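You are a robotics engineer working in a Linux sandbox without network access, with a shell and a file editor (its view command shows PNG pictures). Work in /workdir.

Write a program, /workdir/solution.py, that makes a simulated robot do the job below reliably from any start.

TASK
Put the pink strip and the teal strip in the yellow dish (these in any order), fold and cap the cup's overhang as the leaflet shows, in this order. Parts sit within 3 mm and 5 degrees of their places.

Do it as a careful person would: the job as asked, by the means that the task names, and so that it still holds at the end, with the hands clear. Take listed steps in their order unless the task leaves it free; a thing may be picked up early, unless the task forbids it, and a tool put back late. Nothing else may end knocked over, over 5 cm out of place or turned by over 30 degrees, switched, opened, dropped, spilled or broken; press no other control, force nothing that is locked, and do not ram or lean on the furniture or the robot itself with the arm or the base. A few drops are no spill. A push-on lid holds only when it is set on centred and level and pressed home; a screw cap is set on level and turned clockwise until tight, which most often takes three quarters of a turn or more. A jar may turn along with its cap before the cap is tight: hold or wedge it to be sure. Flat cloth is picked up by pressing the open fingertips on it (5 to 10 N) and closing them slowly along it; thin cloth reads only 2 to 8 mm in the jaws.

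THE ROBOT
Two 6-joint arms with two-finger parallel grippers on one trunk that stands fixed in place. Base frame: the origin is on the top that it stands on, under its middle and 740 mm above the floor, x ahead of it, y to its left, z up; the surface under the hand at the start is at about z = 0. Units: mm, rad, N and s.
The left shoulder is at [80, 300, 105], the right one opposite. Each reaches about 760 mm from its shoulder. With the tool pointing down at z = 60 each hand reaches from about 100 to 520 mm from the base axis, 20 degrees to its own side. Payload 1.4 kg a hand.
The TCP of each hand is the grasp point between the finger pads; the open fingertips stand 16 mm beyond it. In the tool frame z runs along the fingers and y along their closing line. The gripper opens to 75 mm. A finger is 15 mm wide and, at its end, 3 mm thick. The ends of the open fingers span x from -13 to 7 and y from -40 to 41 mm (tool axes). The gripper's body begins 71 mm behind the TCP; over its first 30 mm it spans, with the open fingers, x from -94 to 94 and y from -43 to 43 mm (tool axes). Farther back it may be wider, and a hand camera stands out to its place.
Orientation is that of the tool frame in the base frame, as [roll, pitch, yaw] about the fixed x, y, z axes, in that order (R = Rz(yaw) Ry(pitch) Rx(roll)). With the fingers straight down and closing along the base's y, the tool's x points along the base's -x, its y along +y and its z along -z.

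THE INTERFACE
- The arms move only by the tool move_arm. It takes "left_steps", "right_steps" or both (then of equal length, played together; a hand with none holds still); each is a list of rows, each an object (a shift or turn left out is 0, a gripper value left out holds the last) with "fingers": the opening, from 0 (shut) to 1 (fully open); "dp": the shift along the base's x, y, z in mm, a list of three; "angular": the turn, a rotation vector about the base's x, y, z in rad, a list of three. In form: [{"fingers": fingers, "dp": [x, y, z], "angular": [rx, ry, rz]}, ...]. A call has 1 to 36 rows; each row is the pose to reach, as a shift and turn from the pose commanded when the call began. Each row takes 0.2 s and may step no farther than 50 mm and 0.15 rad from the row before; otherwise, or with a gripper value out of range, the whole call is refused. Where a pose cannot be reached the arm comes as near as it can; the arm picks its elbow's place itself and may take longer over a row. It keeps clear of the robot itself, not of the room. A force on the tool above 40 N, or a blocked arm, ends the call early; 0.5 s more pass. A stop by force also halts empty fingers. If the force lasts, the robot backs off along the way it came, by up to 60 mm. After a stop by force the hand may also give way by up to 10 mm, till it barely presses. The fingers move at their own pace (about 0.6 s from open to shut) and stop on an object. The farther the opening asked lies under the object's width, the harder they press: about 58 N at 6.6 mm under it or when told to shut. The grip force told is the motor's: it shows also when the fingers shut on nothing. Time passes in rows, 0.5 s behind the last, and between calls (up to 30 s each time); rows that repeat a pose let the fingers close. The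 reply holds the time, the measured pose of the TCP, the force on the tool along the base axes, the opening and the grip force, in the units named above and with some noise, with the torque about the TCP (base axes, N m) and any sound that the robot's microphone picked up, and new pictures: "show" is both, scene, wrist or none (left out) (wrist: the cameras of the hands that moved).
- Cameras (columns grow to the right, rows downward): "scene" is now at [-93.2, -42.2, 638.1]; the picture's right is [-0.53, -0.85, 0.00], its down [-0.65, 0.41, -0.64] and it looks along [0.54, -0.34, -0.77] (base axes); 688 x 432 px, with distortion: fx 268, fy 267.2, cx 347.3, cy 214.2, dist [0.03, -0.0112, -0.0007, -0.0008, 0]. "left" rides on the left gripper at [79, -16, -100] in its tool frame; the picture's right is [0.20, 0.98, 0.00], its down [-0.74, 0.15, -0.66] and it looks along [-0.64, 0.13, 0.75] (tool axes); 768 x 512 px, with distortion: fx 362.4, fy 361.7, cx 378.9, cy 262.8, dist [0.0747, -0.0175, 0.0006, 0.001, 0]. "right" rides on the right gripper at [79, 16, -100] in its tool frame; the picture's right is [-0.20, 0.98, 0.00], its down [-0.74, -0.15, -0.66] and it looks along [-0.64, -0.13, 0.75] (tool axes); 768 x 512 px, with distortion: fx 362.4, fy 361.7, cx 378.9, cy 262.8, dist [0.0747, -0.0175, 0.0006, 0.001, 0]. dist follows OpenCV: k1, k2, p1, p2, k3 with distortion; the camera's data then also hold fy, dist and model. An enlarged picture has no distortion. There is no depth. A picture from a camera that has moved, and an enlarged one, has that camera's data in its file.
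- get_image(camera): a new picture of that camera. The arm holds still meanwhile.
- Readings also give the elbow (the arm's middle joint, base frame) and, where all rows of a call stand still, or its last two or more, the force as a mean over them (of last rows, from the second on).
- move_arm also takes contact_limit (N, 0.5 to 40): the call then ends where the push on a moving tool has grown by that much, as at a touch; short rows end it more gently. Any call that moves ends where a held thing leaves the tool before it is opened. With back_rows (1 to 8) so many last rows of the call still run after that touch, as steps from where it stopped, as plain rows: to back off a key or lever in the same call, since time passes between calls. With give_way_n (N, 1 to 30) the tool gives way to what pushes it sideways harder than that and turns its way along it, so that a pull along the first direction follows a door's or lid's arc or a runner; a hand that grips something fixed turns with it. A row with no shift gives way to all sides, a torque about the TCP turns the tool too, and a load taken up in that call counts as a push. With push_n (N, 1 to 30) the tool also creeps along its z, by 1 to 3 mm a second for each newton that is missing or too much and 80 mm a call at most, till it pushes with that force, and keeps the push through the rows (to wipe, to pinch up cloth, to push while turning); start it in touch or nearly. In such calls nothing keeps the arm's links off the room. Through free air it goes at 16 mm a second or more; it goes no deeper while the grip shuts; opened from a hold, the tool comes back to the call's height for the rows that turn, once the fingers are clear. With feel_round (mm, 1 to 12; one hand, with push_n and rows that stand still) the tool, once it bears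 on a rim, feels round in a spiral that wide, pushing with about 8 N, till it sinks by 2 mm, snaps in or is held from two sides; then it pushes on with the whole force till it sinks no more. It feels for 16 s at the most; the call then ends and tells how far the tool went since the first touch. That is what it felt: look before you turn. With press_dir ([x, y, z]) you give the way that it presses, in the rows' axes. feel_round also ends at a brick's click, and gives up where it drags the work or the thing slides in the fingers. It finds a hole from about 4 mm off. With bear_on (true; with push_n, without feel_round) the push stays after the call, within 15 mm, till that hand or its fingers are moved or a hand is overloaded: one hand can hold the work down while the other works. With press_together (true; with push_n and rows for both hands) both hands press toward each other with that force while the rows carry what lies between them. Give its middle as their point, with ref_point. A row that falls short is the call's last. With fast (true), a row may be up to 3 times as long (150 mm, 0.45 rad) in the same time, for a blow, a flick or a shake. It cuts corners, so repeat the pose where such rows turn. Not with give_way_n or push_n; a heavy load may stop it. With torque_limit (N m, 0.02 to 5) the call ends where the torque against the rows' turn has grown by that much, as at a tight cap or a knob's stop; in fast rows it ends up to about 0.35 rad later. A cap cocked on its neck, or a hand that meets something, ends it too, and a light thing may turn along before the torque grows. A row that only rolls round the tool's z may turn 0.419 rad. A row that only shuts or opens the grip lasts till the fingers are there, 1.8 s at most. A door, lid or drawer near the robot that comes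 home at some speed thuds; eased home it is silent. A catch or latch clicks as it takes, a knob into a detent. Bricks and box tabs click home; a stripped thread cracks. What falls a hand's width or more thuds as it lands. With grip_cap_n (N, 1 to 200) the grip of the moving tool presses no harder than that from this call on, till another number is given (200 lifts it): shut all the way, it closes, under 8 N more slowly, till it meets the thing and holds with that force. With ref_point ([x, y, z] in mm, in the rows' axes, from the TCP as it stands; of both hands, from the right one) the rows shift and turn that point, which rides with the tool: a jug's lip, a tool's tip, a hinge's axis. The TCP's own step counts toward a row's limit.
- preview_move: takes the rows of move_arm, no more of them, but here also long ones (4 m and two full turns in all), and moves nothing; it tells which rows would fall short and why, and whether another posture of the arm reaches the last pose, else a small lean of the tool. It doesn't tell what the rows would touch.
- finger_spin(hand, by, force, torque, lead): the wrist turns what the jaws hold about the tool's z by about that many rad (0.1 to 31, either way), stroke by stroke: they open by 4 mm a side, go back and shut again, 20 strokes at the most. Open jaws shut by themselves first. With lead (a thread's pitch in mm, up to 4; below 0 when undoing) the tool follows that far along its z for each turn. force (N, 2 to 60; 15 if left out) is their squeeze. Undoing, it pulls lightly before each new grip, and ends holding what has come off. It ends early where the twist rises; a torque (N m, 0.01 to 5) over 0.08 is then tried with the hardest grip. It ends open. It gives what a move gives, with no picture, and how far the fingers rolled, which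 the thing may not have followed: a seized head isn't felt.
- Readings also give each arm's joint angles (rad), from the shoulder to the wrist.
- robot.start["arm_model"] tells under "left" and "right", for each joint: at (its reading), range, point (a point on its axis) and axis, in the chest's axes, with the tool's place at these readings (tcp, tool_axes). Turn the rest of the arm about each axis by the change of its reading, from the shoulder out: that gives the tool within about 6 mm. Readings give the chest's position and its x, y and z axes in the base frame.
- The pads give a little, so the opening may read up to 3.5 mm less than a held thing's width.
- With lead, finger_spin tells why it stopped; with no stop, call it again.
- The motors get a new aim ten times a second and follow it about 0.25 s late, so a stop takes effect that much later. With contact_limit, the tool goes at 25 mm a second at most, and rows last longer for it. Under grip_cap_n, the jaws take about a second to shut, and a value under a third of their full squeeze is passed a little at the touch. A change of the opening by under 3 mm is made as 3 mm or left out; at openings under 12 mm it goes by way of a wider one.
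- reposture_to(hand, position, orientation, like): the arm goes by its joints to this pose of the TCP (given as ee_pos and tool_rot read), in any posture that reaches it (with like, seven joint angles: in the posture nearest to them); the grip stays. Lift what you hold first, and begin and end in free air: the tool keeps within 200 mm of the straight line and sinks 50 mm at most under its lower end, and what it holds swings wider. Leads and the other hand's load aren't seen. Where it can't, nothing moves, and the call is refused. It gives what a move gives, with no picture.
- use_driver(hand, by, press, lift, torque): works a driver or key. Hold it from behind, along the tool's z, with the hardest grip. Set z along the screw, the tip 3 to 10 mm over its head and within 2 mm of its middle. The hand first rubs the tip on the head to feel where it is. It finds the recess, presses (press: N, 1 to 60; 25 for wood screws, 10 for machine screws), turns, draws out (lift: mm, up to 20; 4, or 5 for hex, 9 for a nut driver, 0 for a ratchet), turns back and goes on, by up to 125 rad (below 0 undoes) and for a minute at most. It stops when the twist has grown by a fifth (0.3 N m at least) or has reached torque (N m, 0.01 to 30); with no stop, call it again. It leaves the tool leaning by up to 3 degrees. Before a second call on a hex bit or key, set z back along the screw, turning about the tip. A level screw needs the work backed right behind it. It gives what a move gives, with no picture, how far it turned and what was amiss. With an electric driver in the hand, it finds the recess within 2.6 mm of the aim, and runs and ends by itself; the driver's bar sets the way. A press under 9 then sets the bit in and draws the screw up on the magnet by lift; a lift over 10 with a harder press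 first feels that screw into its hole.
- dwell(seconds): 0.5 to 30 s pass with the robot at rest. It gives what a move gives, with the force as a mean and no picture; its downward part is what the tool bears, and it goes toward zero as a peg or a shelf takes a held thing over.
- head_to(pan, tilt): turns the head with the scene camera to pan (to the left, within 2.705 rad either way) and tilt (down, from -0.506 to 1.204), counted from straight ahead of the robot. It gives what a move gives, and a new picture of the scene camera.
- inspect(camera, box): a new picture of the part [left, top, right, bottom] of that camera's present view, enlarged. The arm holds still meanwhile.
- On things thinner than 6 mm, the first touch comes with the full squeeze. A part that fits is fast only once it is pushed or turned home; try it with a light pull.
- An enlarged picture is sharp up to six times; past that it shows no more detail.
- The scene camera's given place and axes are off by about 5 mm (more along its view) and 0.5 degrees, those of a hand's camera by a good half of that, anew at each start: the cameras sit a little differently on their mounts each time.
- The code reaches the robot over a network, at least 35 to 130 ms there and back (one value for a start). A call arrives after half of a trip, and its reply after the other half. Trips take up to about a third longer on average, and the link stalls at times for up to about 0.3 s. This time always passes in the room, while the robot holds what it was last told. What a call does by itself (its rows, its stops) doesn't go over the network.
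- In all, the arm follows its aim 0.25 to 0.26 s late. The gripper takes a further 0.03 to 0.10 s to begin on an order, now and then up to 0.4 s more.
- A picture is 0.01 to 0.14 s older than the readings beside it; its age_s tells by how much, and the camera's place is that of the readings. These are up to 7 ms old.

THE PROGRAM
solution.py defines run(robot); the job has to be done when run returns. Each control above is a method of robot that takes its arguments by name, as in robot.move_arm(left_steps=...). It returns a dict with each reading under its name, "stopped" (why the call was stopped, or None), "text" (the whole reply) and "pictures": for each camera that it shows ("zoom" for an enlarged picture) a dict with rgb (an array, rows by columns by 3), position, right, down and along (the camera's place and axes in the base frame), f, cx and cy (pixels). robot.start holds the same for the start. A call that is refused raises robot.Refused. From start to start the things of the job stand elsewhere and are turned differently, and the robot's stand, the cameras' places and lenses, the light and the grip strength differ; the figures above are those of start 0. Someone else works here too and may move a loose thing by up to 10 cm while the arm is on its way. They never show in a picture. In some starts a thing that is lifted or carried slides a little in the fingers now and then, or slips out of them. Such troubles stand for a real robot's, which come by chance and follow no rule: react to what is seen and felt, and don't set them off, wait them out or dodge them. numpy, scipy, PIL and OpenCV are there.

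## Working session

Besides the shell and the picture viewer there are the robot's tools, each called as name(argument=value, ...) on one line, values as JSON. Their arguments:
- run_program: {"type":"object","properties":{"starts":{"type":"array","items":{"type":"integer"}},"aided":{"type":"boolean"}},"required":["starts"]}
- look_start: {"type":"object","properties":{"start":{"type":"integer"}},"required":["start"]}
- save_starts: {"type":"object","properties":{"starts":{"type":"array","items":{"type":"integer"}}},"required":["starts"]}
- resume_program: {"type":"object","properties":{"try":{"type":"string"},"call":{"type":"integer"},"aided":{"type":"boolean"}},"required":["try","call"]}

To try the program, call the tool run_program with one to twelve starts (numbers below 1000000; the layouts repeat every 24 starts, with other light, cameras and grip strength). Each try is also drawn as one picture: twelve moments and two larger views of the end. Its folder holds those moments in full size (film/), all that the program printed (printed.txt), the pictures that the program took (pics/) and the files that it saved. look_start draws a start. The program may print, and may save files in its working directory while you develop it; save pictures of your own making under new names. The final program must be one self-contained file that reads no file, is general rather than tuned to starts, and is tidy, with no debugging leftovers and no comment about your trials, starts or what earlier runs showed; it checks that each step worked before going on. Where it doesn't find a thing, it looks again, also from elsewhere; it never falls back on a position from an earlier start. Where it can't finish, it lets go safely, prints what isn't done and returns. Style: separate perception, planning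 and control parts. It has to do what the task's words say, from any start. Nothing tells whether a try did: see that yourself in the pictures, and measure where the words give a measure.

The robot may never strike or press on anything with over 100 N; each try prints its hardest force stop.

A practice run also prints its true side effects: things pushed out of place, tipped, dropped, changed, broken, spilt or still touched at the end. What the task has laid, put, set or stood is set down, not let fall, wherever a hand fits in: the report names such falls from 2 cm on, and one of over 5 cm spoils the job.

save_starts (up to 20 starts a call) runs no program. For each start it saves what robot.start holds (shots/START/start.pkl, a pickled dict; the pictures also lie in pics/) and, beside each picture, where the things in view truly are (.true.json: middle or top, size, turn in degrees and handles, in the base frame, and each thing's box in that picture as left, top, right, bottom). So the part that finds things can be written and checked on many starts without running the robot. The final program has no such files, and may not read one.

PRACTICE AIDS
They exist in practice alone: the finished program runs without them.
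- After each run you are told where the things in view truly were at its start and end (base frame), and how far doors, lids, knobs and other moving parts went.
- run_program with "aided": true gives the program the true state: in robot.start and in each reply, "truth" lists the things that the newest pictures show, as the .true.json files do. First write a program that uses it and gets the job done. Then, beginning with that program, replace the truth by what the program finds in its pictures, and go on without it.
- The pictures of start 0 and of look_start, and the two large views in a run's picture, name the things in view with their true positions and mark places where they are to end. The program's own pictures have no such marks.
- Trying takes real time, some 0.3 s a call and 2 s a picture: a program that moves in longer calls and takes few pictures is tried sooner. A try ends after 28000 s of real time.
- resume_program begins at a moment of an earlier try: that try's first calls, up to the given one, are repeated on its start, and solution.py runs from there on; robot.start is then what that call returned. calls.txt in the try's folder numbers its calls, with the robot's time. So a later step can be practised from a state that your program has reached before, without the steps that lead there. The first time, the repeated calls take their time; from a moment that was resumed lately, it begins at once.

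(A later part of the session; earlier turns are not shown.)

run_program(starts=[56371,249653,251191,124605,598580,838741,843704,568259,894558,922791,886745,606401])

```text
start 56371: the program ran to its end; ended at 413 s after 165 calls; force stops 0; side effects: none; picture: runs/073_start56371/film.png
truly, at the start (base frame, mm): pink strip middle [267.0, -177.0, 84.0], turned -4.0 degrees; teal strip middle [273.0, -145.0, 82.0], turned -171.0 degrees; purple cup peg middle [478.0, -124.0, 91.0], turned 175.0 degrees; slim cup middle [264.0, -164.0, 50.0], turned -87.0 degrees; gold foot cap middle [746.0, -239.0, 14.0], turned 7.0 degrees; sixth vinyl tab middle [352.0, -183.0, 60.0], turned to -4.0 degrees (shut 90.0, open 0.0); fifth vinyl tab middle [352.0, -169.0, 73.0], turned to -4.0 degrees (shut 90.0, open 0.0); seventh vinyl tab middle [352.0, -183.0, 41.0], turned to -4.0 degrees (shut 90.0, open 0.0); leaflet middle [444.0, 157.0, 133.0], turned 16.0 degrees; wooden cup rest middle [269.0, -164.0, 23.0], turned 3.0 degrees; small pine board middle [710.0, -152.0, 4.0], turned -14.0 degrees; yellow dish middle [721.0, -108.0, 23.0], turned -14.0 degrees
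truly, at the end (base frame, mm): pink strip middle [717.0, -129.0, 15.0], turned -36.0 degrees; dish top [721.0, -108.0, 12.0], turned -14.0 degrees; teal strip middle [693.0, -106.0, 27.0], turned 129.0 degrees; purple cup peg middle [478.0, -124.0, 91.0], turned 175.0 degrees; slim cup middle [478.0, -124.0, 113.0], turned -69.0 degrees; gold foot cap middle [478.0, -124.0, 195.0], turned 21.0 degrees; leaflet middle [444.0, 157.0, 133.0], turned 16.0 degrees; wooden cup rest middle [269.0, -164.0, 23.0], turned 3.0 degrees
truly, parts that move: sixth vinyl tab turns from 90 (shut) to 0 (open) degrees: -4 at the start, -4 to 90 on the way, 90 at the end; fifth vinyl tab turns from 90 (shut) to 0 (open) degrees: -4 at the start, -4 to 90 on the way, 90 at the end; seventh vinyl tab turns from 90 (shut) to 0 (open) degrees: -4 at the start, -4 to 90 on the way, 90 at the end; fourth vinyl tab turns from 90 (shut) to 0 (open) degrees: -4 at the start, -4 to 90 on the way, 90 at the end; third vinyl tab turns from 90 (shut) to 0 (open) degrees: -4 at the start, -4 to 90 on the way, 90 at the end; second vinyl tab turns from 90 (shut) to 0 (open) degrees: -4 at the start, -4 to 90 on the way, 90 at the end; eighth vinyl tab turns from 90 (shut) to 0 (open) degrees: -4 at the start, -4 to 90 on the way, 90 at the end; first vinyl tab turns from 90 (shut) to 0 (open) degrees: -4 at the start, -4 to 90 on the way, 90 at the end

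start 249653: the program ran to its end; ended at 360 s after 152 calls; force stops 0; side effects: none; picture: runs/073_start249653/film.png
truly, at the start (base frame, mm): pink strip middle [298.0, -219.0, 84.0], turned -16.0 degrees; dish top [741.0, -153.0, 12.0], turned -26.0 degrees; teal strip middle [311.0, -190.0, 82.0], turned 178.0 degrees; purple cup peg middle [492.0, -62.0, 91.0], turned -92.0 degrees; slim cup middle [298.0, -206.0, 50.0], turned -99.0 degrees; gold foot cap middle [615.0, -261.0, 14.0], turned 116.0 degrees; fifth vinyl tab middle [383.0, -229.0, 73.0], turned to -4.0 degrees (shut 90.0, open 0.0); sixth vinyl tab middle [381.0, -243.0, 60.0], turned to -4.0 degrees (shut 90.0, open 0.0); fourth vinyl tab middle [386.0, -210.0, 73.0], turned to -4.0 degrees (shut 90.0, open 0.0); seventh vinyl tab middle [381.0, -243.0, 41.0], turned to -4.0 degrees (shut 90.0, open 0.0); third vinyl tab middle [388.0, -197.0, 60.0], turned to -4.0 degrees (shut 90.0, open 0.0); wooden cup rest middle [303.0, -207.0, 23.0], turned -9.0 degrees; leaflet middle [442.0, 121.0, 133.0], turned 0.0 degrees; small pine board middle [721.0, -195.0, 4.0], turned -26.0 degrees; yellow dish middle [741.0, -153.0, 23.0], turned -26.0 degrees
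truly, at the end (base frame, mm): dish top [741.0, -153.0, 12.0], turned -26.0 degrees; purple cup peg middle [492.0, -62.0, 91.0], turned -92.0 degrees; slim cup middle [492.0, -61.0, 113.0], turned -62.0 degrees; gold foot cap middle [492.0, -61.0, 195.0], turned 141.0 degrees; leaflet middle [442.0, 121.0, 133.0], turned 0.0 degrees; wooden cup rest middle [303.0, -207.0, 23.0], turned -9.0 degrees
truly, parts that move: fifth vinyl tab turns from 90 (shut) to 0 (open) degrees: -4 at the start, -4 to 90 on the way, 90 at the end; sixth vinyl tab turns from 90 (shut) to 0 (open) degrees: -4 at the start, -4 to 90 on the way, 90 at the end; fourth vinyl tab turns from 90 (shut) to 0 (open) degrees: -4 at the start, -4 to 90 on the way, 90 at the end; seventh vinyl tab turns from 90 (shut) to 0 (open) degrees: -4 at the start, -4 to 90 on the way, 90 at the end; third vinyl tab turns from 90 (shut) to 0 (open) degrees: -4 at the start, -4 to 90 on the way, 90 at the end; second vinyl tab turns from 90 (shut) to 0 (open) degrees: -4 at the start, -4 to 90 on the way, 90 at the end; first vinyl tab turns from 90 (shut) to 0 (open) degrees: -4 at the start, -4 to 90 on the way, 90 at the end; eighth vinyl tab turns from 90 (shut) to 0 (open) degrees: -4 at the start, -4 to 90 on the way, 90 at the end

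start 251191: the program ran to its end; ended at 361 s after 157 calls; force stops 0; side effects: none; picture: runs/073_start251191/film.png
truly, at the start (base frame, mm): pink strip middle [275.0, -193.0, 84.0], turned -8.0 degrees; dish top [742.0, -141.0, 12.0], turned 178.0 degrees; teal strip middle [283.0, -162.0, 82.0], turned -174.0 degrees; purple cup peg middle [508.0, -77.0, 91.0], turned -4.0 degrees; slim cup middle [273.0, -180.0, 50.0], turned -91.0 degrees; gold foot cap middle [654.0, -266.0, 14.0], turned -45.0 degrees; sixth vinyl tab middle [360.0, -205.0, 60.0], turned to -4.0 degrees (shut 90.0, open 0.0); fifth vinyl tab middle [360.0, -191.0, 73.0], turned to -4.0 degrees (shut 90.0, open 0.0); seventh vinyl tab middle [360.0, -205.0, 41.0], turned to -4.0 degrees (shut 90.0, open 0.0); fourth vinyl tab middle [361.0, -172.0, 73.0], turned to -4.0 degrees (shut 90.0, open 0.0); eighth vinyl tab middle [360.0, -191.0, 27.0], turned to -4.0 degrees (shut 90.0, open 0.0); third vinyl tab middle [361.0, -158.0, 60.0], turned to -4.0 degrees (shut 90.0, open 0.0); first vinyl tab middle [361.0, -172.0, 27.0], turned to -4.0 degrees (shut 90.0, open 0.0); second vinyl tab middle [361.0, -158.0, 41.0], turned to -4.0 degrees (shut 90.0, open 0.0); leaflet middle [433.0, 140.0, 133.0], turned 11.0 degrees; wooden cup rest middle [278.0, -180.0, 23.0], turned -1.0 degrees
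truly, at the end (base frame, mm): pink strip middle [734.0, -145.0, 15.0], turned -45.0 degrees; dish top [742.0, -141.0, 12.0], turned 178.0 degrees; teal strip middle [712.0, -135.0, 25.0], turned 128.0 degrees; purple cup peg middle [508.0, -77.0, 91.0], turned -4.0 degrees; slim cup middle [509.0, -77.0, 113.0], turned -66.0 degrees; gold foot cap middle [509.0, -77.0, 195.0], turned -23.0 degrees; leaflet middle [433.0, 140.0, 133.0], turned 11.0 degrees; wooden cup rest middle [278.0, -180.0, 23.0], turned -1.0 degrees
truly, parts that move: sixth vinyl tab turns from 90 (shut) to 0 (open) degrees: -4 at the start, -4 to 90 on the way, 90 at the end; fifth vinyl tab turns from 90 (shut) to 0 (open) degrees: -4 at the start, -4 to 90 on the way, 90 at the end; seventh vinyl tab turns from 90 (shut) to 0 (open) degrees: -4 at the start, -4 to 90 on the way, 90 at the end; fourth vinyl tab turns from 90 (shut) to 0 (open) degrees: -4 at the start, -4 to 90 on the way, 90 at the end; eighth vinyl tab turns from 90 (shut) to 0 (open) degrees: -4 at the start, -4 to 90 on the way, 90 at the end; third vinyl tab turns from 90 (shut) to 0 (open) degrees: -4 at the start, -4 to 90 on the way, 90 at the end; first vinyl tab turns from 90 (shut) to 0 (open) degrees: -4 at the start, -4 to 90 on the way, 90 at the end; second vinyl tab turns from 90 (shut) to 0 (open) degrees: -4 at the start, -4 to 90 on the way, 90 at the end

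start 124605: the program ran to its end; ended at 361 s after 152 calls; force stops 0; side effects: none; picture: runs/073_start124605/film.png
truly, at the start (base frame, mm): pink strip middle [258.0, -209.0, 84.0], turned -44.0 degrees; dish top [788.0, -142.0, 12.0], turned -28.0 degrees; purple cup peg middle [518.0, -70.0, 91.0], turned -21.0 degrees; slim cup middle [264.0, -197.0, 50.0], turned -127.0 degrees; gold foot cap middle [684.0, -246.0, 14.0], turned 158.0 degrees; fifth vinyl tab middle [328.0, -257.0, 73.0], turned to -4.0 degrees (shut 90.0, open 0.0); third vinyl tab middle [348.0, -231.0, 60.0], turned to -4.0 degrees (shut 90.0, open 0.0); sixth vinyl tab middle [320.0, -268.0, 60.0], turned to -4.0 degrees (shut 90.0, open 0.0); second vinyl tab middle [348.0, -231.0, 41.0], turned to -4.0 degrees (shut 90.0, open 0.0); leaflet middle [480.0, 143.0, 133.0], turned 5.0 degrees; wooden cup rest middle [268.0, -200.0, 23.0], turned -37.0 degrees; small pine board middle [766.0, -183.0, 4.0], turned -28.0 degrees; yellow dish middle [788.0, -142.0, 23.0], turned -28.0 degrees
truly, at the end (base frame, mm): pink strip middle [760.0, -177.0, 15.0], turned -27.0 degrees; dish top [788.0, -142.0, 12.0], turned -28.0 degrees; teal strip middle [762.0, -127.0, 26.0], turned 102.0 degrees; purple cup peg middle [518.0, -70.0, 91.0], turned -21.0 degrees; slim cup middle [518.0, -70.0, 113.0], turned -63.0 degrees; gold foot cap middle [519.0, -69.0, 196.0], turned 178.0 degrees; leaflet middle [480.0, 143.0, 133.0], turned 5.0 degrees; wooden cup rest middle [268.0, -200.0, 23.0], turned -37.0 degrees
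truly, parts that move: fifth vinyl tab turns from 90 (shut) to 0 (open) degrees: -4 at the start, -4 to 90 on the way, 90 at the end; third vinyl tab turns from 90 (shut) to 0 (open) degrees: -4 at the start, -4 to 90 on the way, 90 at the end; sixth vinyl tab turns from 90 (shut) to 0 (open) degrees: -4 at the start, -4 to 90 on the way, 90 at the end; second vinyl tab turns from 90 (shut) to 0 (open) degrees: -4 at the start, -4 to 90 on the way, 90 at the end; fourth vinyl tab turns from 90 (shut) to 0 (open) degrees: -4 at the start, -4 to 90 on the way, 90 at the end; seventh vinyl tab turns from 90 (shut) to 0 (open) degrees: -4 at the start, -4 to 90 on the way, 90 at the end; eighth vinyl tab turns from 90 (shut) to 0 (open) degrees: -4 at the start, -4 to 90 on the way, 90 at the end; first vinyl tab turns from 90 (shut) to 0 (open) degrees: -4 at the start, -4 to 90 on the way, 90 at the end

start 598580: the program ran to its end; ended at 417 s after 169 calls; force stops 0; side effects: none; picture: runs/073_start598580/film.png
truly, at the start (base frame, mm): pink strip middle [266.0, -182.0, 84.0], turned 15.0 degrees; dish top [788.0, -146.0, 12.0], turned -11.0 degrees; teal strip middle [262.0, -150.0, 82.0], turned -152.0 degrees; purple cup peg middle [523.0, -107.0, 91.0], turned 67.0 degrees; slim cup middle [259.0, -171.0, 50.0], turned -68.0 degrees; gold foot cap middle [816.0, -275.0, 14.0], turned 150.0 degrees; sixth vinyl tab middle [350.0, -160.0, 60.0], turned to -4.0 degrees (shut 90.0, open 0.0); fifth vinyl tab middle [345.0, -147.0, 73.0], turned to -4.0 degrees (shut 90.0, open 0.0); first vinyl tab middle [338.0, -129.0, 27.0], turned to -4.0 degrees (shut 90.0, open 0.0); second vinyl tab middle [333.0, -117.0, 41.0], turned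 to -4.0 degrees (shut 90.0, open 0.0); wooden cup rest middle [264.0, -169.0, 23.0], turned 22.0 degrees; leaflet middle [461.0, 144.0, 133.0], turned -10.0 degrees; small pine board middle [779.0, -191.0, 4.0], turned -11.0 degrees; yellow dish middle [788.0, -146.0, 23.0], turned -11.0 degrees
truly, at the end (base frame, mm): pink strip middle [768.0, -155.0, 15.0], turned -48.0 degrees; dish top [788.0, -146.0, 12.0], turned -11.0 degrees; teal strip middle [766.0, -138.0, 15.0], turned -53.0 degrees; purple cup peg middle [523.0, -108.0, 91.0], turned 68.0 degrees; slim cup middle [523.0, -107.0, 113.0], turned -63.0 degrees; gold foot cap middle [523.0, -107.0, 195.0], turned 179.0 degrees; leaflet middle [461.0, 144.0, 133.0], turned -10.0 degrees; wooden cup rest middle [264.0, -169.0, 23.0], turned 21.0 degrees
truly, parts that move: sixth vinyl tab turns from 90 (shut) to 0 (open) degrees: -4 at the start, -4 to 90 on the way, 90 at the end; fifth vinyl tab turns from 90 (shut) to 0 (open) degrees: -4 at the start, -4 to 90 on the way, 90 at the end; first vinyl tab turns from 90 (shut) to 0 (open) degrees: -4 at the start, -4 to 90 on the way, 90 at the end; second vinyl tab turns from 90 (shut) to 0 (open) degrees: -4 at the start, -4 to 90 on the way, 90 at the end; fourth vinyl tab turns from 90 (shut) to 0 (open) degrees: -4 at the start, -4 to 90 on the way, 90 at the end; third vinyl tab turns from 90 (shut) to 0 (open) degrees: -4 at the start, -4 to 90 on the way, 90 at the end; seventh vinyl tab turns from 90 (shut) to 0 (open) degrees: -4 at the start, -4 to 90 on the way, 90 at the end; eighth vinyl tab turns from 90 (shut) to 0 (open) degrees: -4 at the start, -4 to 90 on the way, 90 at the end

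start 838741: the program ran to its end; ended at 387 s after 166 calls; force stops 0; side effects: none; picture: runs/073_start838741/film.png
truly, at the start (base frame, mm): pink strip middle [249.0, -161.0, 84.0], turned -13.0 degrees; dish top [722.0, -145.0, 12.0], turned -4.0 degrees; teal strip middle [260.0, -131.0, 82.0], turned -180.0 degrees; purple cup peg middle [488.0, -66.0, 91.0], turned 22.0 degrees; slim cup middle [248.0, -148.0, 50.0], turned -96.0 degrees; gold foot cap middle [764.0, -277.0, 14.0], turned 22.0 degrees; fifth vinyl tab middle [334.0, -167.0, 73.0], turned to -4.0 degrees (shut 90.0, open 0.0); fourth vinyl tab middle [336.0, -147.0, 73.0], turned to -4.0 degrees (shut 90.0, open 0.0); eighth vinyl tab middle [334.0, -167.0, 27.0], turned to -4.0 degrees (shut 90.0, open 0.0); first vinyl tab middle [336.0, -147.0, 27.0], turned to -4.0 degrees (shut 90.0, open 0.0); wooden cup rest middle [253.0, -148.0, 23.0], turned -6.0 degrees; leaflet middle [585.0, 150.0, 133.0], turned -4.0 degrees; small pine board middle [719.0, -191.0, 4.0], turned -4.0 degrees; yellow dish middle [722.0, -145.0, 23.0], turned -4.0 degrees
truly, at the end (base frame, mm): pink strip middle [719.0, -149.0, 15.0], turned -35.0 degrees; dish top [722.0, -145.0, 12.0], turned -4.0 degrees; teal strip middle [695.0, -140.0, 25.0], turned 127.0 degrees; purple cup peg middle [488.0, -66.0, 91.0], turned 22.0 degrees; slim cup middle [488.0, -66.0, 113.0], turned -61.0 degrees; gold foot cap middle [488.0, -66.0, 195.0], turned 49.0 degrees; leaflet middle [585.0, 150.0, 133.0], turned -4.0 degrees; wooden cup rest middle [253.0, -148.0, 23.0], turned -6.0 degrees
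truly, parts that move: fifth vinyl tab turns from 90 (shut) to 0 (open) degrees: -4 at the start, -4 to 90 on the way, 90 at the end; fourth vinyl tab turns from 90 (shut) to 0 (open) degrees: -4 at the start, -4 to 90 on the way, 90 at the end; eighth vinyl tab turns from 90 (shut) to 0 (open) degrees: -4 at the start, -4 to 90 on the way, 90 at the end; first vinyl tab turns from 90 (shut) to 0 (open) degrees: -4 at the start, -4 to 90 on the way, 90 at the end; sixth vinyl tab turns from 90 (shut) to 0 (open) degrees: -4 at the start, -4 to 90 on the way, 90 at the end; third vinyl tab turns from 90 (shut) to 0 (open) degrees: -4 at the start, -4 to 90 on the way, 90 at the end; seventh vinyl tab turns from 90 (shut) to 0 (open) degrees: -4 at the start, -4 to 90 on the way, 90 at the end; second vinyl tab turns from 90 (shut) to 0 (open) degrees: -4 at the start, -4 to 90 on the way, 90 at the end

start 843704: the program ran to its end; ended at 408 s after 173 calls; force stops 0; side effects: none; picture: runs/073_start843704/film.png
truly, at the start (base frame, mm): pink strip middle [291.0, -223.0, 84.0], turned 8.0 degrees; dish top [773.0, -134.0, 12.0], turned -2.0 degrees; teal strip middle [290.0, -191.0, 82.0], turned -159.0 degrees; purple cup peg middle [526.0, -152.0, 91.0], turned -42.0 degrees; slim cup middle [285.0, -211.0, 50.0], turned -75.0 degrees; gold foot cap middle [804.0, -261.0, 14.0], turned -18.0 degrees; sixth vinyl tab middle [376.0, -211.0, 60.0], turned to -4.0 degrees (shut 90.0, open 0.0); fifth vinyl tab middle [372.0, -198.0, 73.0], turned to -4.0 degrees (shut 90.0, open 0.0); seventh vinyl tab middle [376.0, -211.0, 41.0], turned to -4.0 degrees (shut 90.0, open 0.0); fourth vinyl tab middle [367.0, -179.0, 73.0], turned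 to -4.0 degrees (shut 90.0, open 0.0); third vinyl tab middle [364.0, -166.0, 60.0], turned to -4.0 degrees (shut 90.0, open 0.0); leaflet middle [437.0, 141.0, 133.0], turned -3.0 degrees; wooden cup rest middle [290.0, -209.0, 23.0], turned 15.0 degrees; small pine board middle [771.0, -180.0, 4.0], turned -2.0 degrees; yellow dish middle [773.0, -134.0, 23.0], turned -2.0 degrees
truly, at the end (base frame, mm): pink strip middle [743.0, -121.0, 15.0], turned 44.0 degrees; dish top [773.0, -134.0, 12.0], turned -2.0 degrees; teal strip middle [752.0, -147.0, 20.0], turned 45.0 degrees; purple cup peg middle [526.0, -152.0, 91.0], turned -42.0 degrees; slim cup middle [526.0, -152.0, 113.0], turned -67.0 degrees; gold foot cap middle [526.0, -152.0, 195.0], turned -4.0 degrees; leaflet middle [437.0, 141.0, 133.0], turned -3.0 degrees; wooden cup rest middle [290.0, -210.0, 23.0], turned 14.0 degrees
truly, parts that move: sixth vinyl tab turns from 90 (shut) to 0 (open) degrees: -4 at the start, -4 to 90 on the way, 90 at the end; fifth vinyl tab turns from 90 (shut) to 0 (open) degrees: -4 at the start, -4 to 90 on the way, 90 at the end; seventh vinyl tab turns from 90 (shut) to 0 (open) degrees: -4 at the start, -4 to 90 on the way, 90 at the end; fourth vinyl tab turns from 90 (shut) to 0 (open) degrees: -4 at the start, -4 to 90 on the way, 90 at the end; third vinyl tab turns from 90 (shut) to 0 (open) degrees: -4 at the start, -4 to 90 on the way, 90 at the end; second vinyl tab turns from 90 (shut) to 0 (open) degrees: -4 at the start, -4 to 90 on the way, 90 at the end; eighth vinyl tab turns from 90 (shut) to 0 (open) degrees: -4 at the start, -4 to 90 on the way, 90 at the end; first vinyl tab turns from 90 (shut) to 0 (open) degrees: -4 at the start,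 -4 to 90 on the way, 90 at the end

start 568259: the program ran to its end; ended at 397 s after 171 calls; force stops 0; side effects: none; picture: runs/073_start568259/film.png
truly, at the start (base frame, mm): pink strip middle [274.0, -215.0, 84.0], turned 4.0 degrees; dish top [786.0, -144.0, 12.0], turned -16.0 degrees; teal strip middle [276.0, -183.0, 82.0], turned -163.0 degrees; purple cup peg middle [528.0, -108.0, 91.0], turned 95.0 degrees; slim cup middle [269.0, -203.0, 50.0], turned -80.0 degrees; gold foot cap middle [761.0, -284.0, 14.0], turned -89.0 degrees; sixth vinyl tab middle [360.0, -210.0, 60.0], turned to -4.0 degrees (shut 90.0, open 0.0); fifth vinyl tab middle [357.0, -197.0, 73.0], turned to -4.0 degrees (shut 90.0, open 0.0); seventh vinyl tab middle [360.0, -210.0, 41.0], turned to -4.0 degrees (shut 90.0, open 0.0); fourth vinyl tab middle [354.0, -178.0, 73.0], turned to -4.0 degrees (shut 90.0, open 0.0); third vinyl tab middle [351.0, -164.0, 60.0], turned to -4.0 degrees (shut 90.0, open 0.0); wooden cup rest middle [275.0, -202.0, 23.0], turned 10.0 degrees; leaflet middle [516.0, 140.0, 133.0], turned -14.0 degrees; small pine board middle [773.0, -188.0, 4.0], turned -16.0 degrees; yellow dish middle [786.0, -144.0, 23.0], turned -16.0 degrees
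truly, at the end (base frame, mm): pink strip middle [767.0, -167.0, 15.0], turned -36.0 degrees; dish top [786.0, -144.0, 12.0], turned -16.0 degrees; teal strip middle [751.0, -133.0, 27.0], turned 113.0 degrees; purple cup peg middle [528.0, -108.0, 91.0], turned 95.0 degrees; slim cup middle [528.0, -108.0, 113.0], turned -66.0 degrees; gold foot cap middle [528.0, -108.0, 195.0], turned -69.0 degrees; leaflet middle [516.0, 140.0, 133.0], turned -14.0 degrees; wooden cup rest middle [274.0, -202.0, 23.0], turned 11.0 degrees
truly, parts that move: sixth vinyl tab turns from 90 (shut) to 0 (open) degrees: -4 at the start, -4 to 90 on the way, 90 at the end; fifth vinyl tab turns from 90 (shut) to 0 (open) degrees: -4 at the start, -4 to 90 on the way, 90 at the end; seventh vinyl tab turns from 90 (shut) to 0 (open) degrees: -4 at the start, -4 to 90 on the way, 90 at the end; fourth vinyl tab turns from 90 (shut) to 0 (open) degrees: -4 at the start, -4 to 90 on the way, 90 at the end; third vinyl tab turns from 90 (shut) to 0 (open) degrees: -4 at the start, -4 to 90 on the way, 90 at the end; eighth vinyl tab turns from 90 (shut) to 0 (open) degrees: -4 at the start, -4 to 90 on the way, 90 at the end; second vinyl tab turns from 90 (shut) to 0 (open) degrees: -4 at the start, -4 to 90 on the way, 90 at the end; first vinyl tab turns from 90 (shut) to 0 (open) degrees: -4 at the start, -4 to 90 on the way, 90 at the end

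start 894558: the program ran to its end; ended at 397 s after 179 calls; force stops 0; side effects: none; picture: runs/073_start894558/film.png
truly, at the start (base frame, mm): pink strip middle [226.0, -161.0, 84.0], turned -17.0 degrees; dish top [700.0, -131.0, 12.0], turned 4.0 degrees; teal strip middle [239.0, -132.0, 82.0], turned 176.0 degrees; purple cup peg middle [490.0, -149.0, 91.0], turned -178.0 degrees; slim cup middle [226.0, -148.0, 50.0], turned -101.0 degrees; gold foot cap middle [640.0, -290.0, 14.0], turned -32.0 degrees; fifth vinyl tab middle [310.0, -174.0, 73.0], turned to -4.0 degrees (shut 90.0, open 0.0); fourth vinyl tab middle [314.0, -155.0, 73.0], turned to -4.0 degrees (shut 90.0, open 0.0); wooden cup rest middle [231.0, -149.0, 23.0], turned -11.0 degrees; leaflet middle [537.0, 171.0, 133.0], turned -19.0 degrees; small pine board middle [703.0, -176.0, 4.0], turned 4.0 degrees; yellow dish middle [700.0, -131.0, 23.0], turned 4.0 degrees
truly, at the end (base frame, mm): pink strip middle [709.0, -134.0, 15.0], turned -30.0 degrees; dish top [700.0, -131.0, 12.0], turned 4.0 degrees; teal strip middle [693.0, -132.0, 26.0], turned 40.0 degrees; purple cup peg middle [490.0, -149.0, 91.0], turned -178.0 degrees; slim cup middle [491.0, -149.0, 113.0], turned -69.0 degrees; gold foot cap middle [491.0, -149.0, 195.0], turned -9.0 degrees; leaflet middle [537.0, 171.0, 133.0], turned -19.0 degrees; wooden cup rest middle [231.0, -149.0, 23.0], turned -11.0 degrees
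truly, parts that move: fifth vinyl tab turns from 90 (shut) to 0 (open) degrees: -4 at the start, -4 to 90 on the way, 90 at the end; fourth vinyl tab turns from 90 (shut) to 0 (open) degrees: -4 at the start, -4 to 90 on the way, 90 at the end; sixth vinyl tab turns from 90 (shut) to 0 (open) degrees: -4 at the start, -4 to 90 on the way, 90 at the end; third vinyl tab turns from 90 (shut) to 0 (open) degrees: -4 at the start, -4 to 90 on the way, 90 at the end; seventh vinyl tab turns from 90 (shut) to 0 (open) degrees: -4 at the start, -4 to 90 on the way, 90 at the end; eighth vinyl tab turns from 90 (shut) to 0 (open) degrees: -4 at the start, -4 to 90 on the way, 90 at the end; second vinyl tab turns from 90 (shut) to 0 (open) degrees: -4 at the start, -4 to 90 on the way, 90 at the end; first vinyl tab turns from 90 (shut) to 0 (open) degrees: -4 at the start, -4 to 90 on the way, 90 at the end

start 922791: the program ran to its end; ended at 397 s after 160 calls; force stops 0; side effects: none; picture: runs/073_start922791/film.png
truly, at the start (base frame, mm): pink strip middle [250.0, -209.0, 84.0], turned -42.0 degrees; purple cup peg middle [481.0, -155.0, 91.0], turned -150.0 degrees; slim cup middle [256.0, -197.0, 50.0], turned -125.0 degrees; gold foot cap middle [633.0, -270.0, 13.0], turned 82.0 degrees; fifth vinyl tab middle [322.0, -256.0, 73.0], turned to -4.0 degrees (shut 90.0, open 0.0); sixth vinyl tab middle [314.0, -267.0, 60.0], turned to -4.0 degrees (shut 90.0, open 0.0); leaflet middle [428.0, 162.0, 133.0], turned 10.0 degrees; wooden cup rest middle [260.0, -200.0, 23.0], turned -35.0 degrees; small pine board middle [722.0, -160.0, 4.0], turned -10.0 degrees; yellow dish middle [730.0, -114.0, 23.0], turned -10.0 degrees
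truly, at the end (base frame, mm): pink strip middle [726.0, -126.0, 15.0], turned -45.0 degrees; dish top [730.0, -114.0, 12.0], turned -10.0 degrees; teal strip middle [710.0, -107.0, 25.0], turned 128.0 degrees; purple cup peg middle [481.0, -155.0, 91.0], turned -150.0 degrees; slim cup middle [481.0, -155.0, 113.0], turned -71.0 degrees; gold foot cap middle [481.0, -155.0, 195.0], turned 76.0 degrees; leaflet middle [428.0, 162.0, 133.0], turned 10.0 degrees; wooden cup rest middle [260.0, -200.0, 23.0], turned -35.0 degrees
truly, parts that move: fifth vinyl tab turns from 90 (shut) to 0 (open) degrees: -4 at the start, -4 to 90 on the way, 89.8 at the end; sixth vinyl tab turns from 90 (shut) to 0 (open) degrees: -4 at the start, -4 to 90 on the way, 90 at the end; fourth vinyl tab turns from 90 (shut) to 0 (open) degrees: -4 at the start, -4 to 90 on the way, 90 at the end; third vinyl tab turns from 90 (shut) to 0 (open) degrees: -4 at the start, -4 to 90 on the way, 90 at the end; seventh vinyl tab turns from 90 (shut) to 0 (open) degrees: -4 at the start, -4 to 90 on the way, 90 at the end; eighth vinyl tab turns from 90 (shut) to 0 (open) degrees: -4 at the start, -4 to 90 on the way, 90 at the end; second vinyl tab turns from 90 (shut) to 0 (open) degrees: -4 at the start, -4 to 90 on the way, 90 at the end; first vinyl tab turns from 90 (shut) to 0 (open) degrees: -4 at the start, -4 to 90 on the way, 90 at the end

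start 886745: the program ran to its end; ended at 483 s after 200 calls; force stops 0; side effects: none; picture: runs/073_start886745/film.png
truly, at the start (base frame, mm): pink strip middle [214.0, -159.0, 84.0], turned -33.0 degrees; dish top [686.0, -109.0, 12.0], turned 1.0 degrees; teal strip middle [234.0, -135.0, 82.0], turned 161.0 degrees; purple cup peg middle [478.0, -127.0, 91.0], turned -56.0 degrees; slim cup middle [217.0, -146.0, 50.0], turned -116.0 degrees; gold foot cap middle [780.0, -254.0, 13.0], turned 178.0 degrees; fifth vinyl tab middle [292.0, -193.0, 73.0], turned to -4.0 degrees (shut 90.0, open 0.0); sixth vinyl tab middle [286.0, -206.0, 60.0], turned to -4.0 degrees (shut 90.0, open 0.0); fourth vinyl tab middle [300.0, -176.0, 73.0], turned to -4.0 degrees (shut 90.0, open 0.0); leaflet middle [464.0, 115.0, 133.0], turned -2.0 degrees; wooden cup rest middle [222.0, -149.0, 23.0], turned -26.0 degrees; small pine board middle [687.0, -155.0, 4.0], turned 1.0 degrees; yellow dish middle [686.0, -109.0, 23.0], turned 1.0 degrees
truly, at the end (base frame, mm): dish top [686.0, -109.0, 12.0], turned 1.0 degrees; teal strip middle [671.0, -113.0, 25.0], turned 41.0 degrees; purple cup peg middle [478.0, -127.0, 91.0], turned -56.0 degrees; slim cup middle [479.0, -127.0, 113.0], turned -64.0 degrees; gold foot cap middle [479.0, -127.0, 195.0], turned -115.0 degrees; leaflet middle [464.0, 115.0, 133.0], turned -2.0 degrees; wooden cup rest middle [222.0, -149.0, 23.0], turned -26.0 degrees
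truly, parts that move: fifth vinyl tab turns from 90 (shut) to 0 (open) degrees: -4 at the start, -4 to 90 on the way, 89.6 at the end; sixth vinyl tab turns from 90 (shut) to 0 (open) degrees: -4 at the start, -4 to 90 on the way, 90 at the end; fourth vinyl tab turns from 90 (shut) to 0 (open) degrees: -4 at the start, -4 to 90 on the way, 89.7 at the end; third vinyl tab turns from 90 (shut) to 0 (open) degrees: -4 at the start, -4 to 90 on the way, 90 at the end; seventh vinyl tab turns from 90 (shut) to 0 (open) degrees: -4 at the start, -4 to 90 on the way, 90 at the end; eighth vinyl tab turns from 90 (shut) to 0 (open) degrees: -4 at the start, -4 to 90 on the way, 90 at the end; second vinyl tab turns from 90 (shut) to 0 (open) degrees: -4 at the start, -4 to 90 on the way, 90 at the end; first vinyl tab turns from 90 (shut) to 0 (open) degrees: -4 at the start, -4 to 90 on the way, 90 at the end

start 606401: the program ran to its end; ended at 485 s after 192 calls; force stops 0; side effects: none; picture: runs/073_start606401/film.png
truly, at the start (base frame, mm): pink strip middle [214.0, -159.0, 84.0], turned -33.0 degrees; dish top [686.0, -109.0, 12.0], turned 1.0 degrees; teal strip middle [234.0, -135.0, 82.0], turned 161.0 degrees; purple cup peg middle [478.0, -127.0, 91.0], turned -56.0 degrees; slim cup middle [217.0, -146.0, 50.0], turned -116.0 degrees; gold foot cap middle [780.0, -254.0, 13.0], turned 178.0 degrees; fifth vinyl tab middle [292.0, -193.0, 73.0], turned to -4.0 degrees (shut 90.0, open 0.0); sixth vinyl tab middle [286.0, -206.0, 60.0], turned to -4.0 degrees (shut 90.0, open 0.0); fourth vinyl tab middle [300.0, -176.0, 73.0], turned to -4.0 degrees (shut 90.0, open 0.0); eighth vinyl tab middle [292.0, -193.0, 27.0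], turned to -4.0 degrees (shut 90.0, open 0.0); second vinyl tab middle [306.0, -164.0, 41.0], turned to -4.0 degrees (shut 90.0, open 0.0); first vinyl tab middle [300.0, -176.0, 27.0], turned to -4.0 degrees (shut 90.0, open 0.0); leaflet middle [464.0, 115.0, 133.0], turned -2.0 degrees; wooden cup rest middle [222.0, -149.0, 23.0], turned -26.0 degrees; small pine board middle [687.0, -155.0, 4.0], turned 1.0 degrees; yellow dish middle [686.0, -109.0, 23.0], turned 1.0 degrees
truly, at the end (base frame, mm): pink strip middle [693.0, -109.0, 15.0], turned -24.0 degrees; dish top [686.0, -109.0, 12.0], turned 1.0 degrees; teal strip middle [677.0, -111.0, 26.0], turned 39.0 degrees; purple cup peg middle [478.0, -127.0, 91.0], turned -56.0 degrees; slim cup middle [478.0, -127.0, 113.0], turned -64.0 degrees; gold foot cap middle [478.0, -127.0, 195.0], turned -116.0 degrees; leaflet middle [464.0, 115.0, 133.0], turned -2.0 degrees; wooden cup rest middle [222.0, -149.0, 23.0], turned -26.0 degrees
truly, parts that move: fifth vinyl tab turns from 90 (shut) to 0 (open) degrees: -4 at the start, -4 to 90 on the way, 89.6 at the end; sixth vinyl tab turns from 90 (shut) to 0 (open) degrees: -4 at the start, -4 to 90 on the way, 90 at the end; fourth vinyl tab turns from 90 (shut) to 0 (open) degrees: -4 at the start, -4 to 90 on the way, 89.8 at the end; eighth vinyl tab turns from 90 (shut) to 0 (open) degrees: -4 at the start, -4 to 90 on the way, 90 at the end; second vinyl tab turns from 90 (shut) to 0 (open) degrees: -4 at the start, -4 to 90 on the way, 90 at the end; first vinyl tab turns from 90 (shut) to 0 (open) degrees: -4 at the start, -4 to 90 on the way, 90 at the end; third vinyl tab turns from 90 (shut) to 0 (open) degrees: -4 at the start, -4 to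 90 on the way, 90 at the end; seventh vinyl tab turns from 90 (shut) to 0 (open) degrees: -4 at the start, -4 to 90 on the way, 90 at the end
```

```bash
cd /workdir && for d in runs/073_*; do echo "$d: $(cat $d/printed.txt | wc -c) bytes printed; $(ls $d/pics/*.png | wc -l) pics"; done; cat dev/pics.py; ls runs/073_start249653/pics | head -80; ls runs/073_start249653/film
```

```text
runs/073_start124605: 0 bytes printed; 58 pics
runs/073_start249653: 0 bytes printed; 58 pics
runs/073_start251191: 0 bytes printed; 59 pics
runs/073_start56371: 0 bytes printed; 62 pics
runs/073_start568259: 0 bytes printed; 63 pics
runs/073_start598580: 0 bytes printed; 63 pics
runs/073_start606401: 0 bytes printed; 68 pics
runs/073_start838741: 0 bytes printed; 63 pics
runs/073_start843704: 0 bytes printed; 63 pics
runs/073_start886745: 0 bytes printed; 73 pics
runs/073_start894558: 0 bytes printed; 69 pics
runs/073_start922791: 0 bytes printed; 59 pics
"""pics.py RUN cols k k k ... : sheet of a final-build run's pictures (index among the right pictures)"""
import sys,glob,cv2,numpy as np
run=sys.argv[1]; cols=int(sys.argv[2]); fs=sorted(glob.glob(f'/workdir/runs/*{run}/pics/*_right.png'))
ims=[]
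for k in sys.argv[3:]:
    im=cv2.imread(fs[int(k)]); cv2.putText(im,f'{k}:{fs[int(k)].split("/")[-1][:3]}',(5,40),0,1.3,(0,0,255),3); w=1280//cols; ims.append(cv2.resize(im,(w,w*2//3),interpolation=cv2.INTER_AREA))
while len(ims)%cols: ims.append(ims[0]*0)
cv2.imwrite('/workdir/view/s.png',np.vstack([np.hstack(ims[i:i+cols]) for i in range(0,len(ims),cols)])); print(len(fs))
000_left.json
000_left.png
000_right.json
000_right.png
000_scene.json
000_scene.png
005_right.json
005_right.png
009_right.json
009_right.png
012_right.json
012_right.png
016_right.json
016_right.png
020_right.json
020_right.png
023_right.json
023_right.png
025_right.json
025_right.png
028_right.json
028_right.png
030_right.json
030_right.png
034_right.json
034_right.png
038_right.json
038_right.png
041_right.json
041_right.png
044_right.json
044_right.png
052_right.json
052_right.png
056_right.json
056_right.png
058_right.json
058_right.png
061_right.json
061_right.png
063_right.json
063_right.png
065_right.json
065_right.png
068_right.json
068_right.png
071_right.json
071_right.png
076_right.json
076_right.png
078_right.json
078_right.png
081_right.json
081_right.png
088_right.json
088_right.png
092_right.json
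092_right.png
096_right.json
096_right.png
098_right.json
098_right.png
100_right.json
100_right.png
103_right.json
103_right.png
105_right.json
105_right.png
108_right.json
108_right.png
111_right.json
111_right.png
113_right.json
113_right.png
118_right.json
118_right.png
121_right.json
121_right.png
125_right.json
125_right.png
00_0s.png
01_19s.png
02_41s.png
03_58s.png
04_82s.png
05_105s.png
06_144s.png
07_174s.png
08_219s.png
09_263s.png
10_312s.png
11_360s.png
```

View /workdir/runs/073_start249653/film.png

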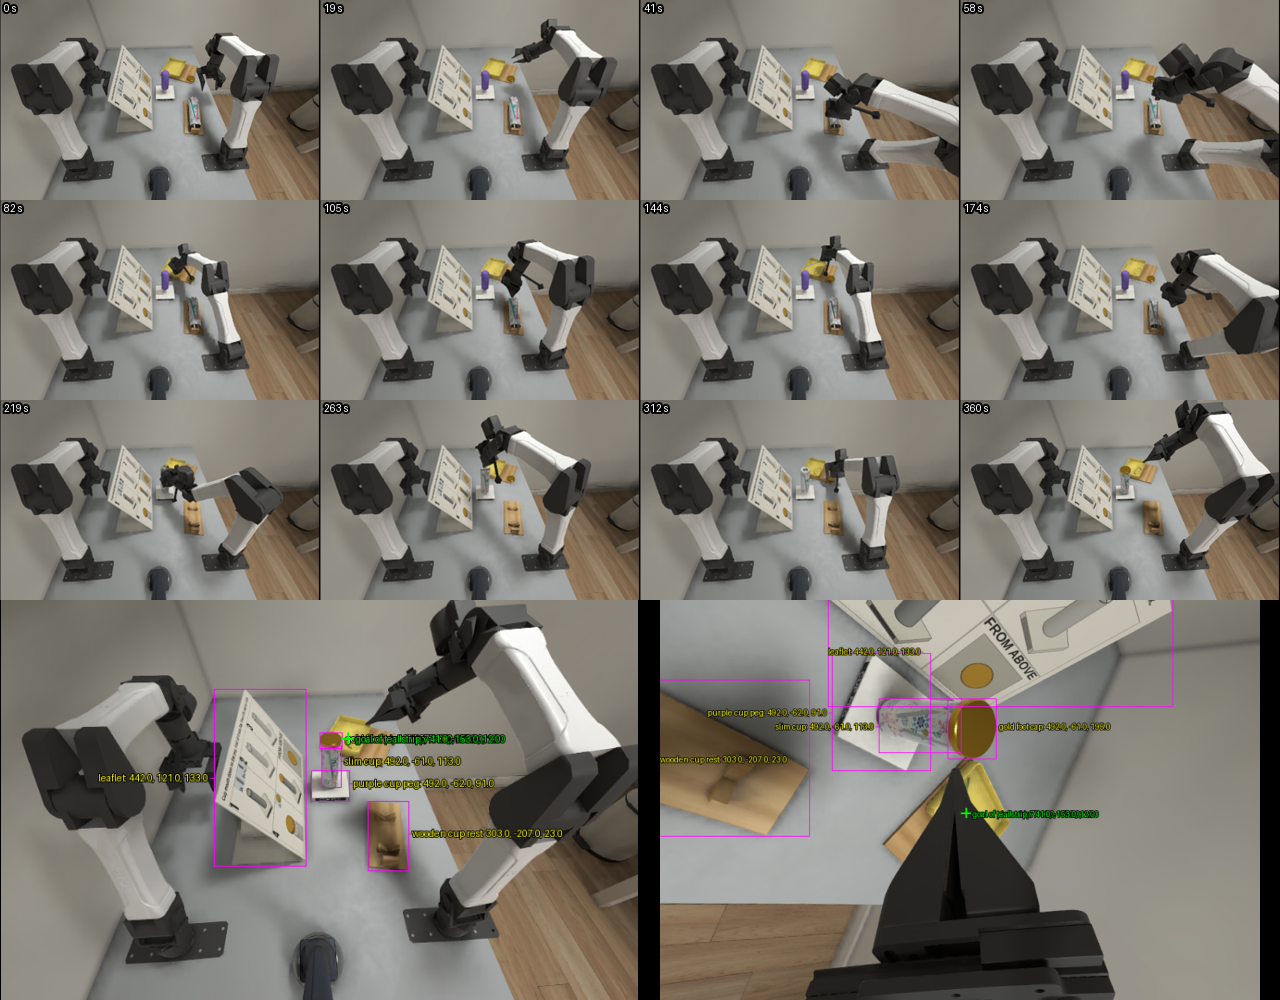

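```bash
cd /workdir && python dev/pics.py 073_start249653 3 14 24 25 26 44 45 && cp view/s.png view/s1.png && python dev/pics.py 073_start886745 3 36 38 39 40 41 42 && cp view/s.png view/s2.png
```

```text
56
71
```

View /workdir/view/s1.png

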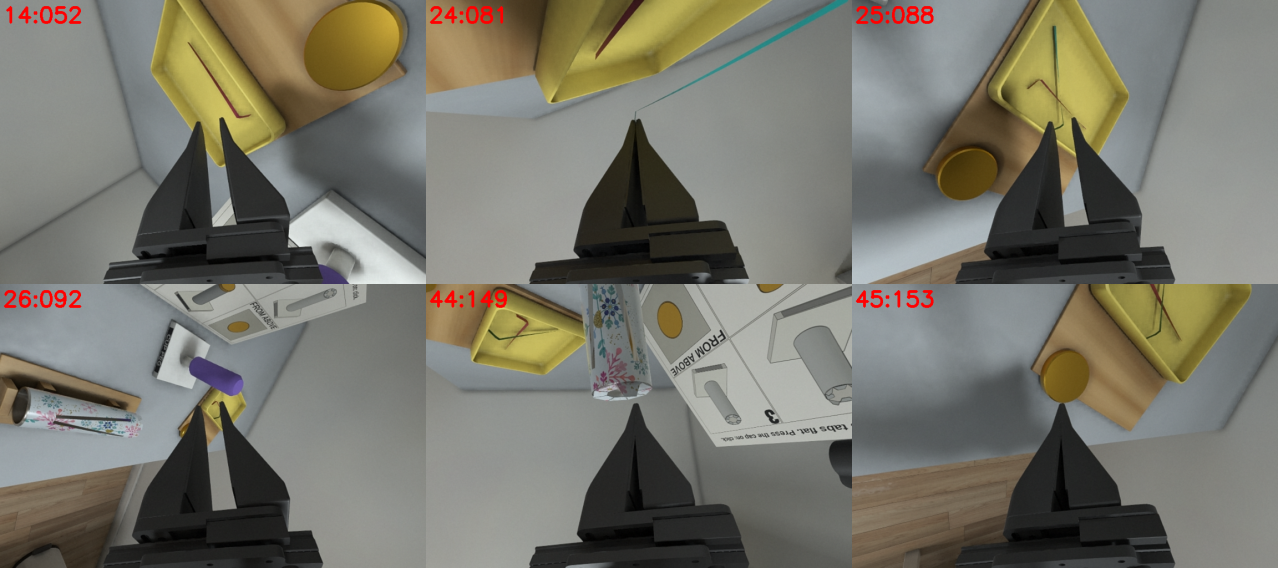

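View /workdir/view/s2.png

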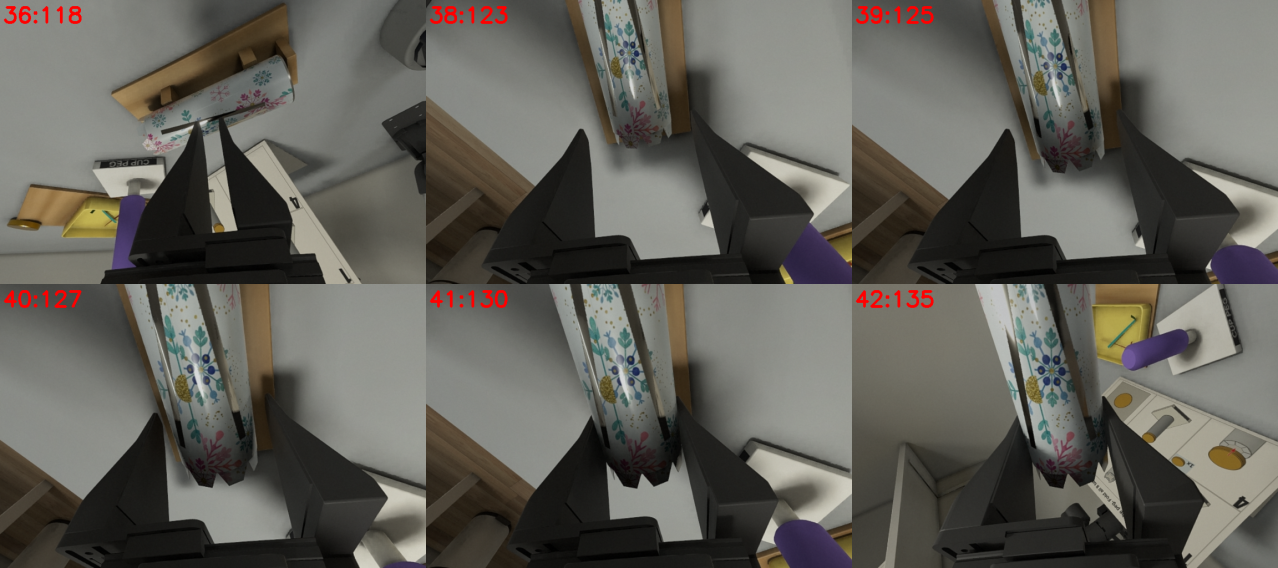

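```bash
cd /workdir && cp solution.py exp/solution_073.py && python dev/pics.py 073_start886745 3 28 29 30 31 42 60
```

```text
71
```

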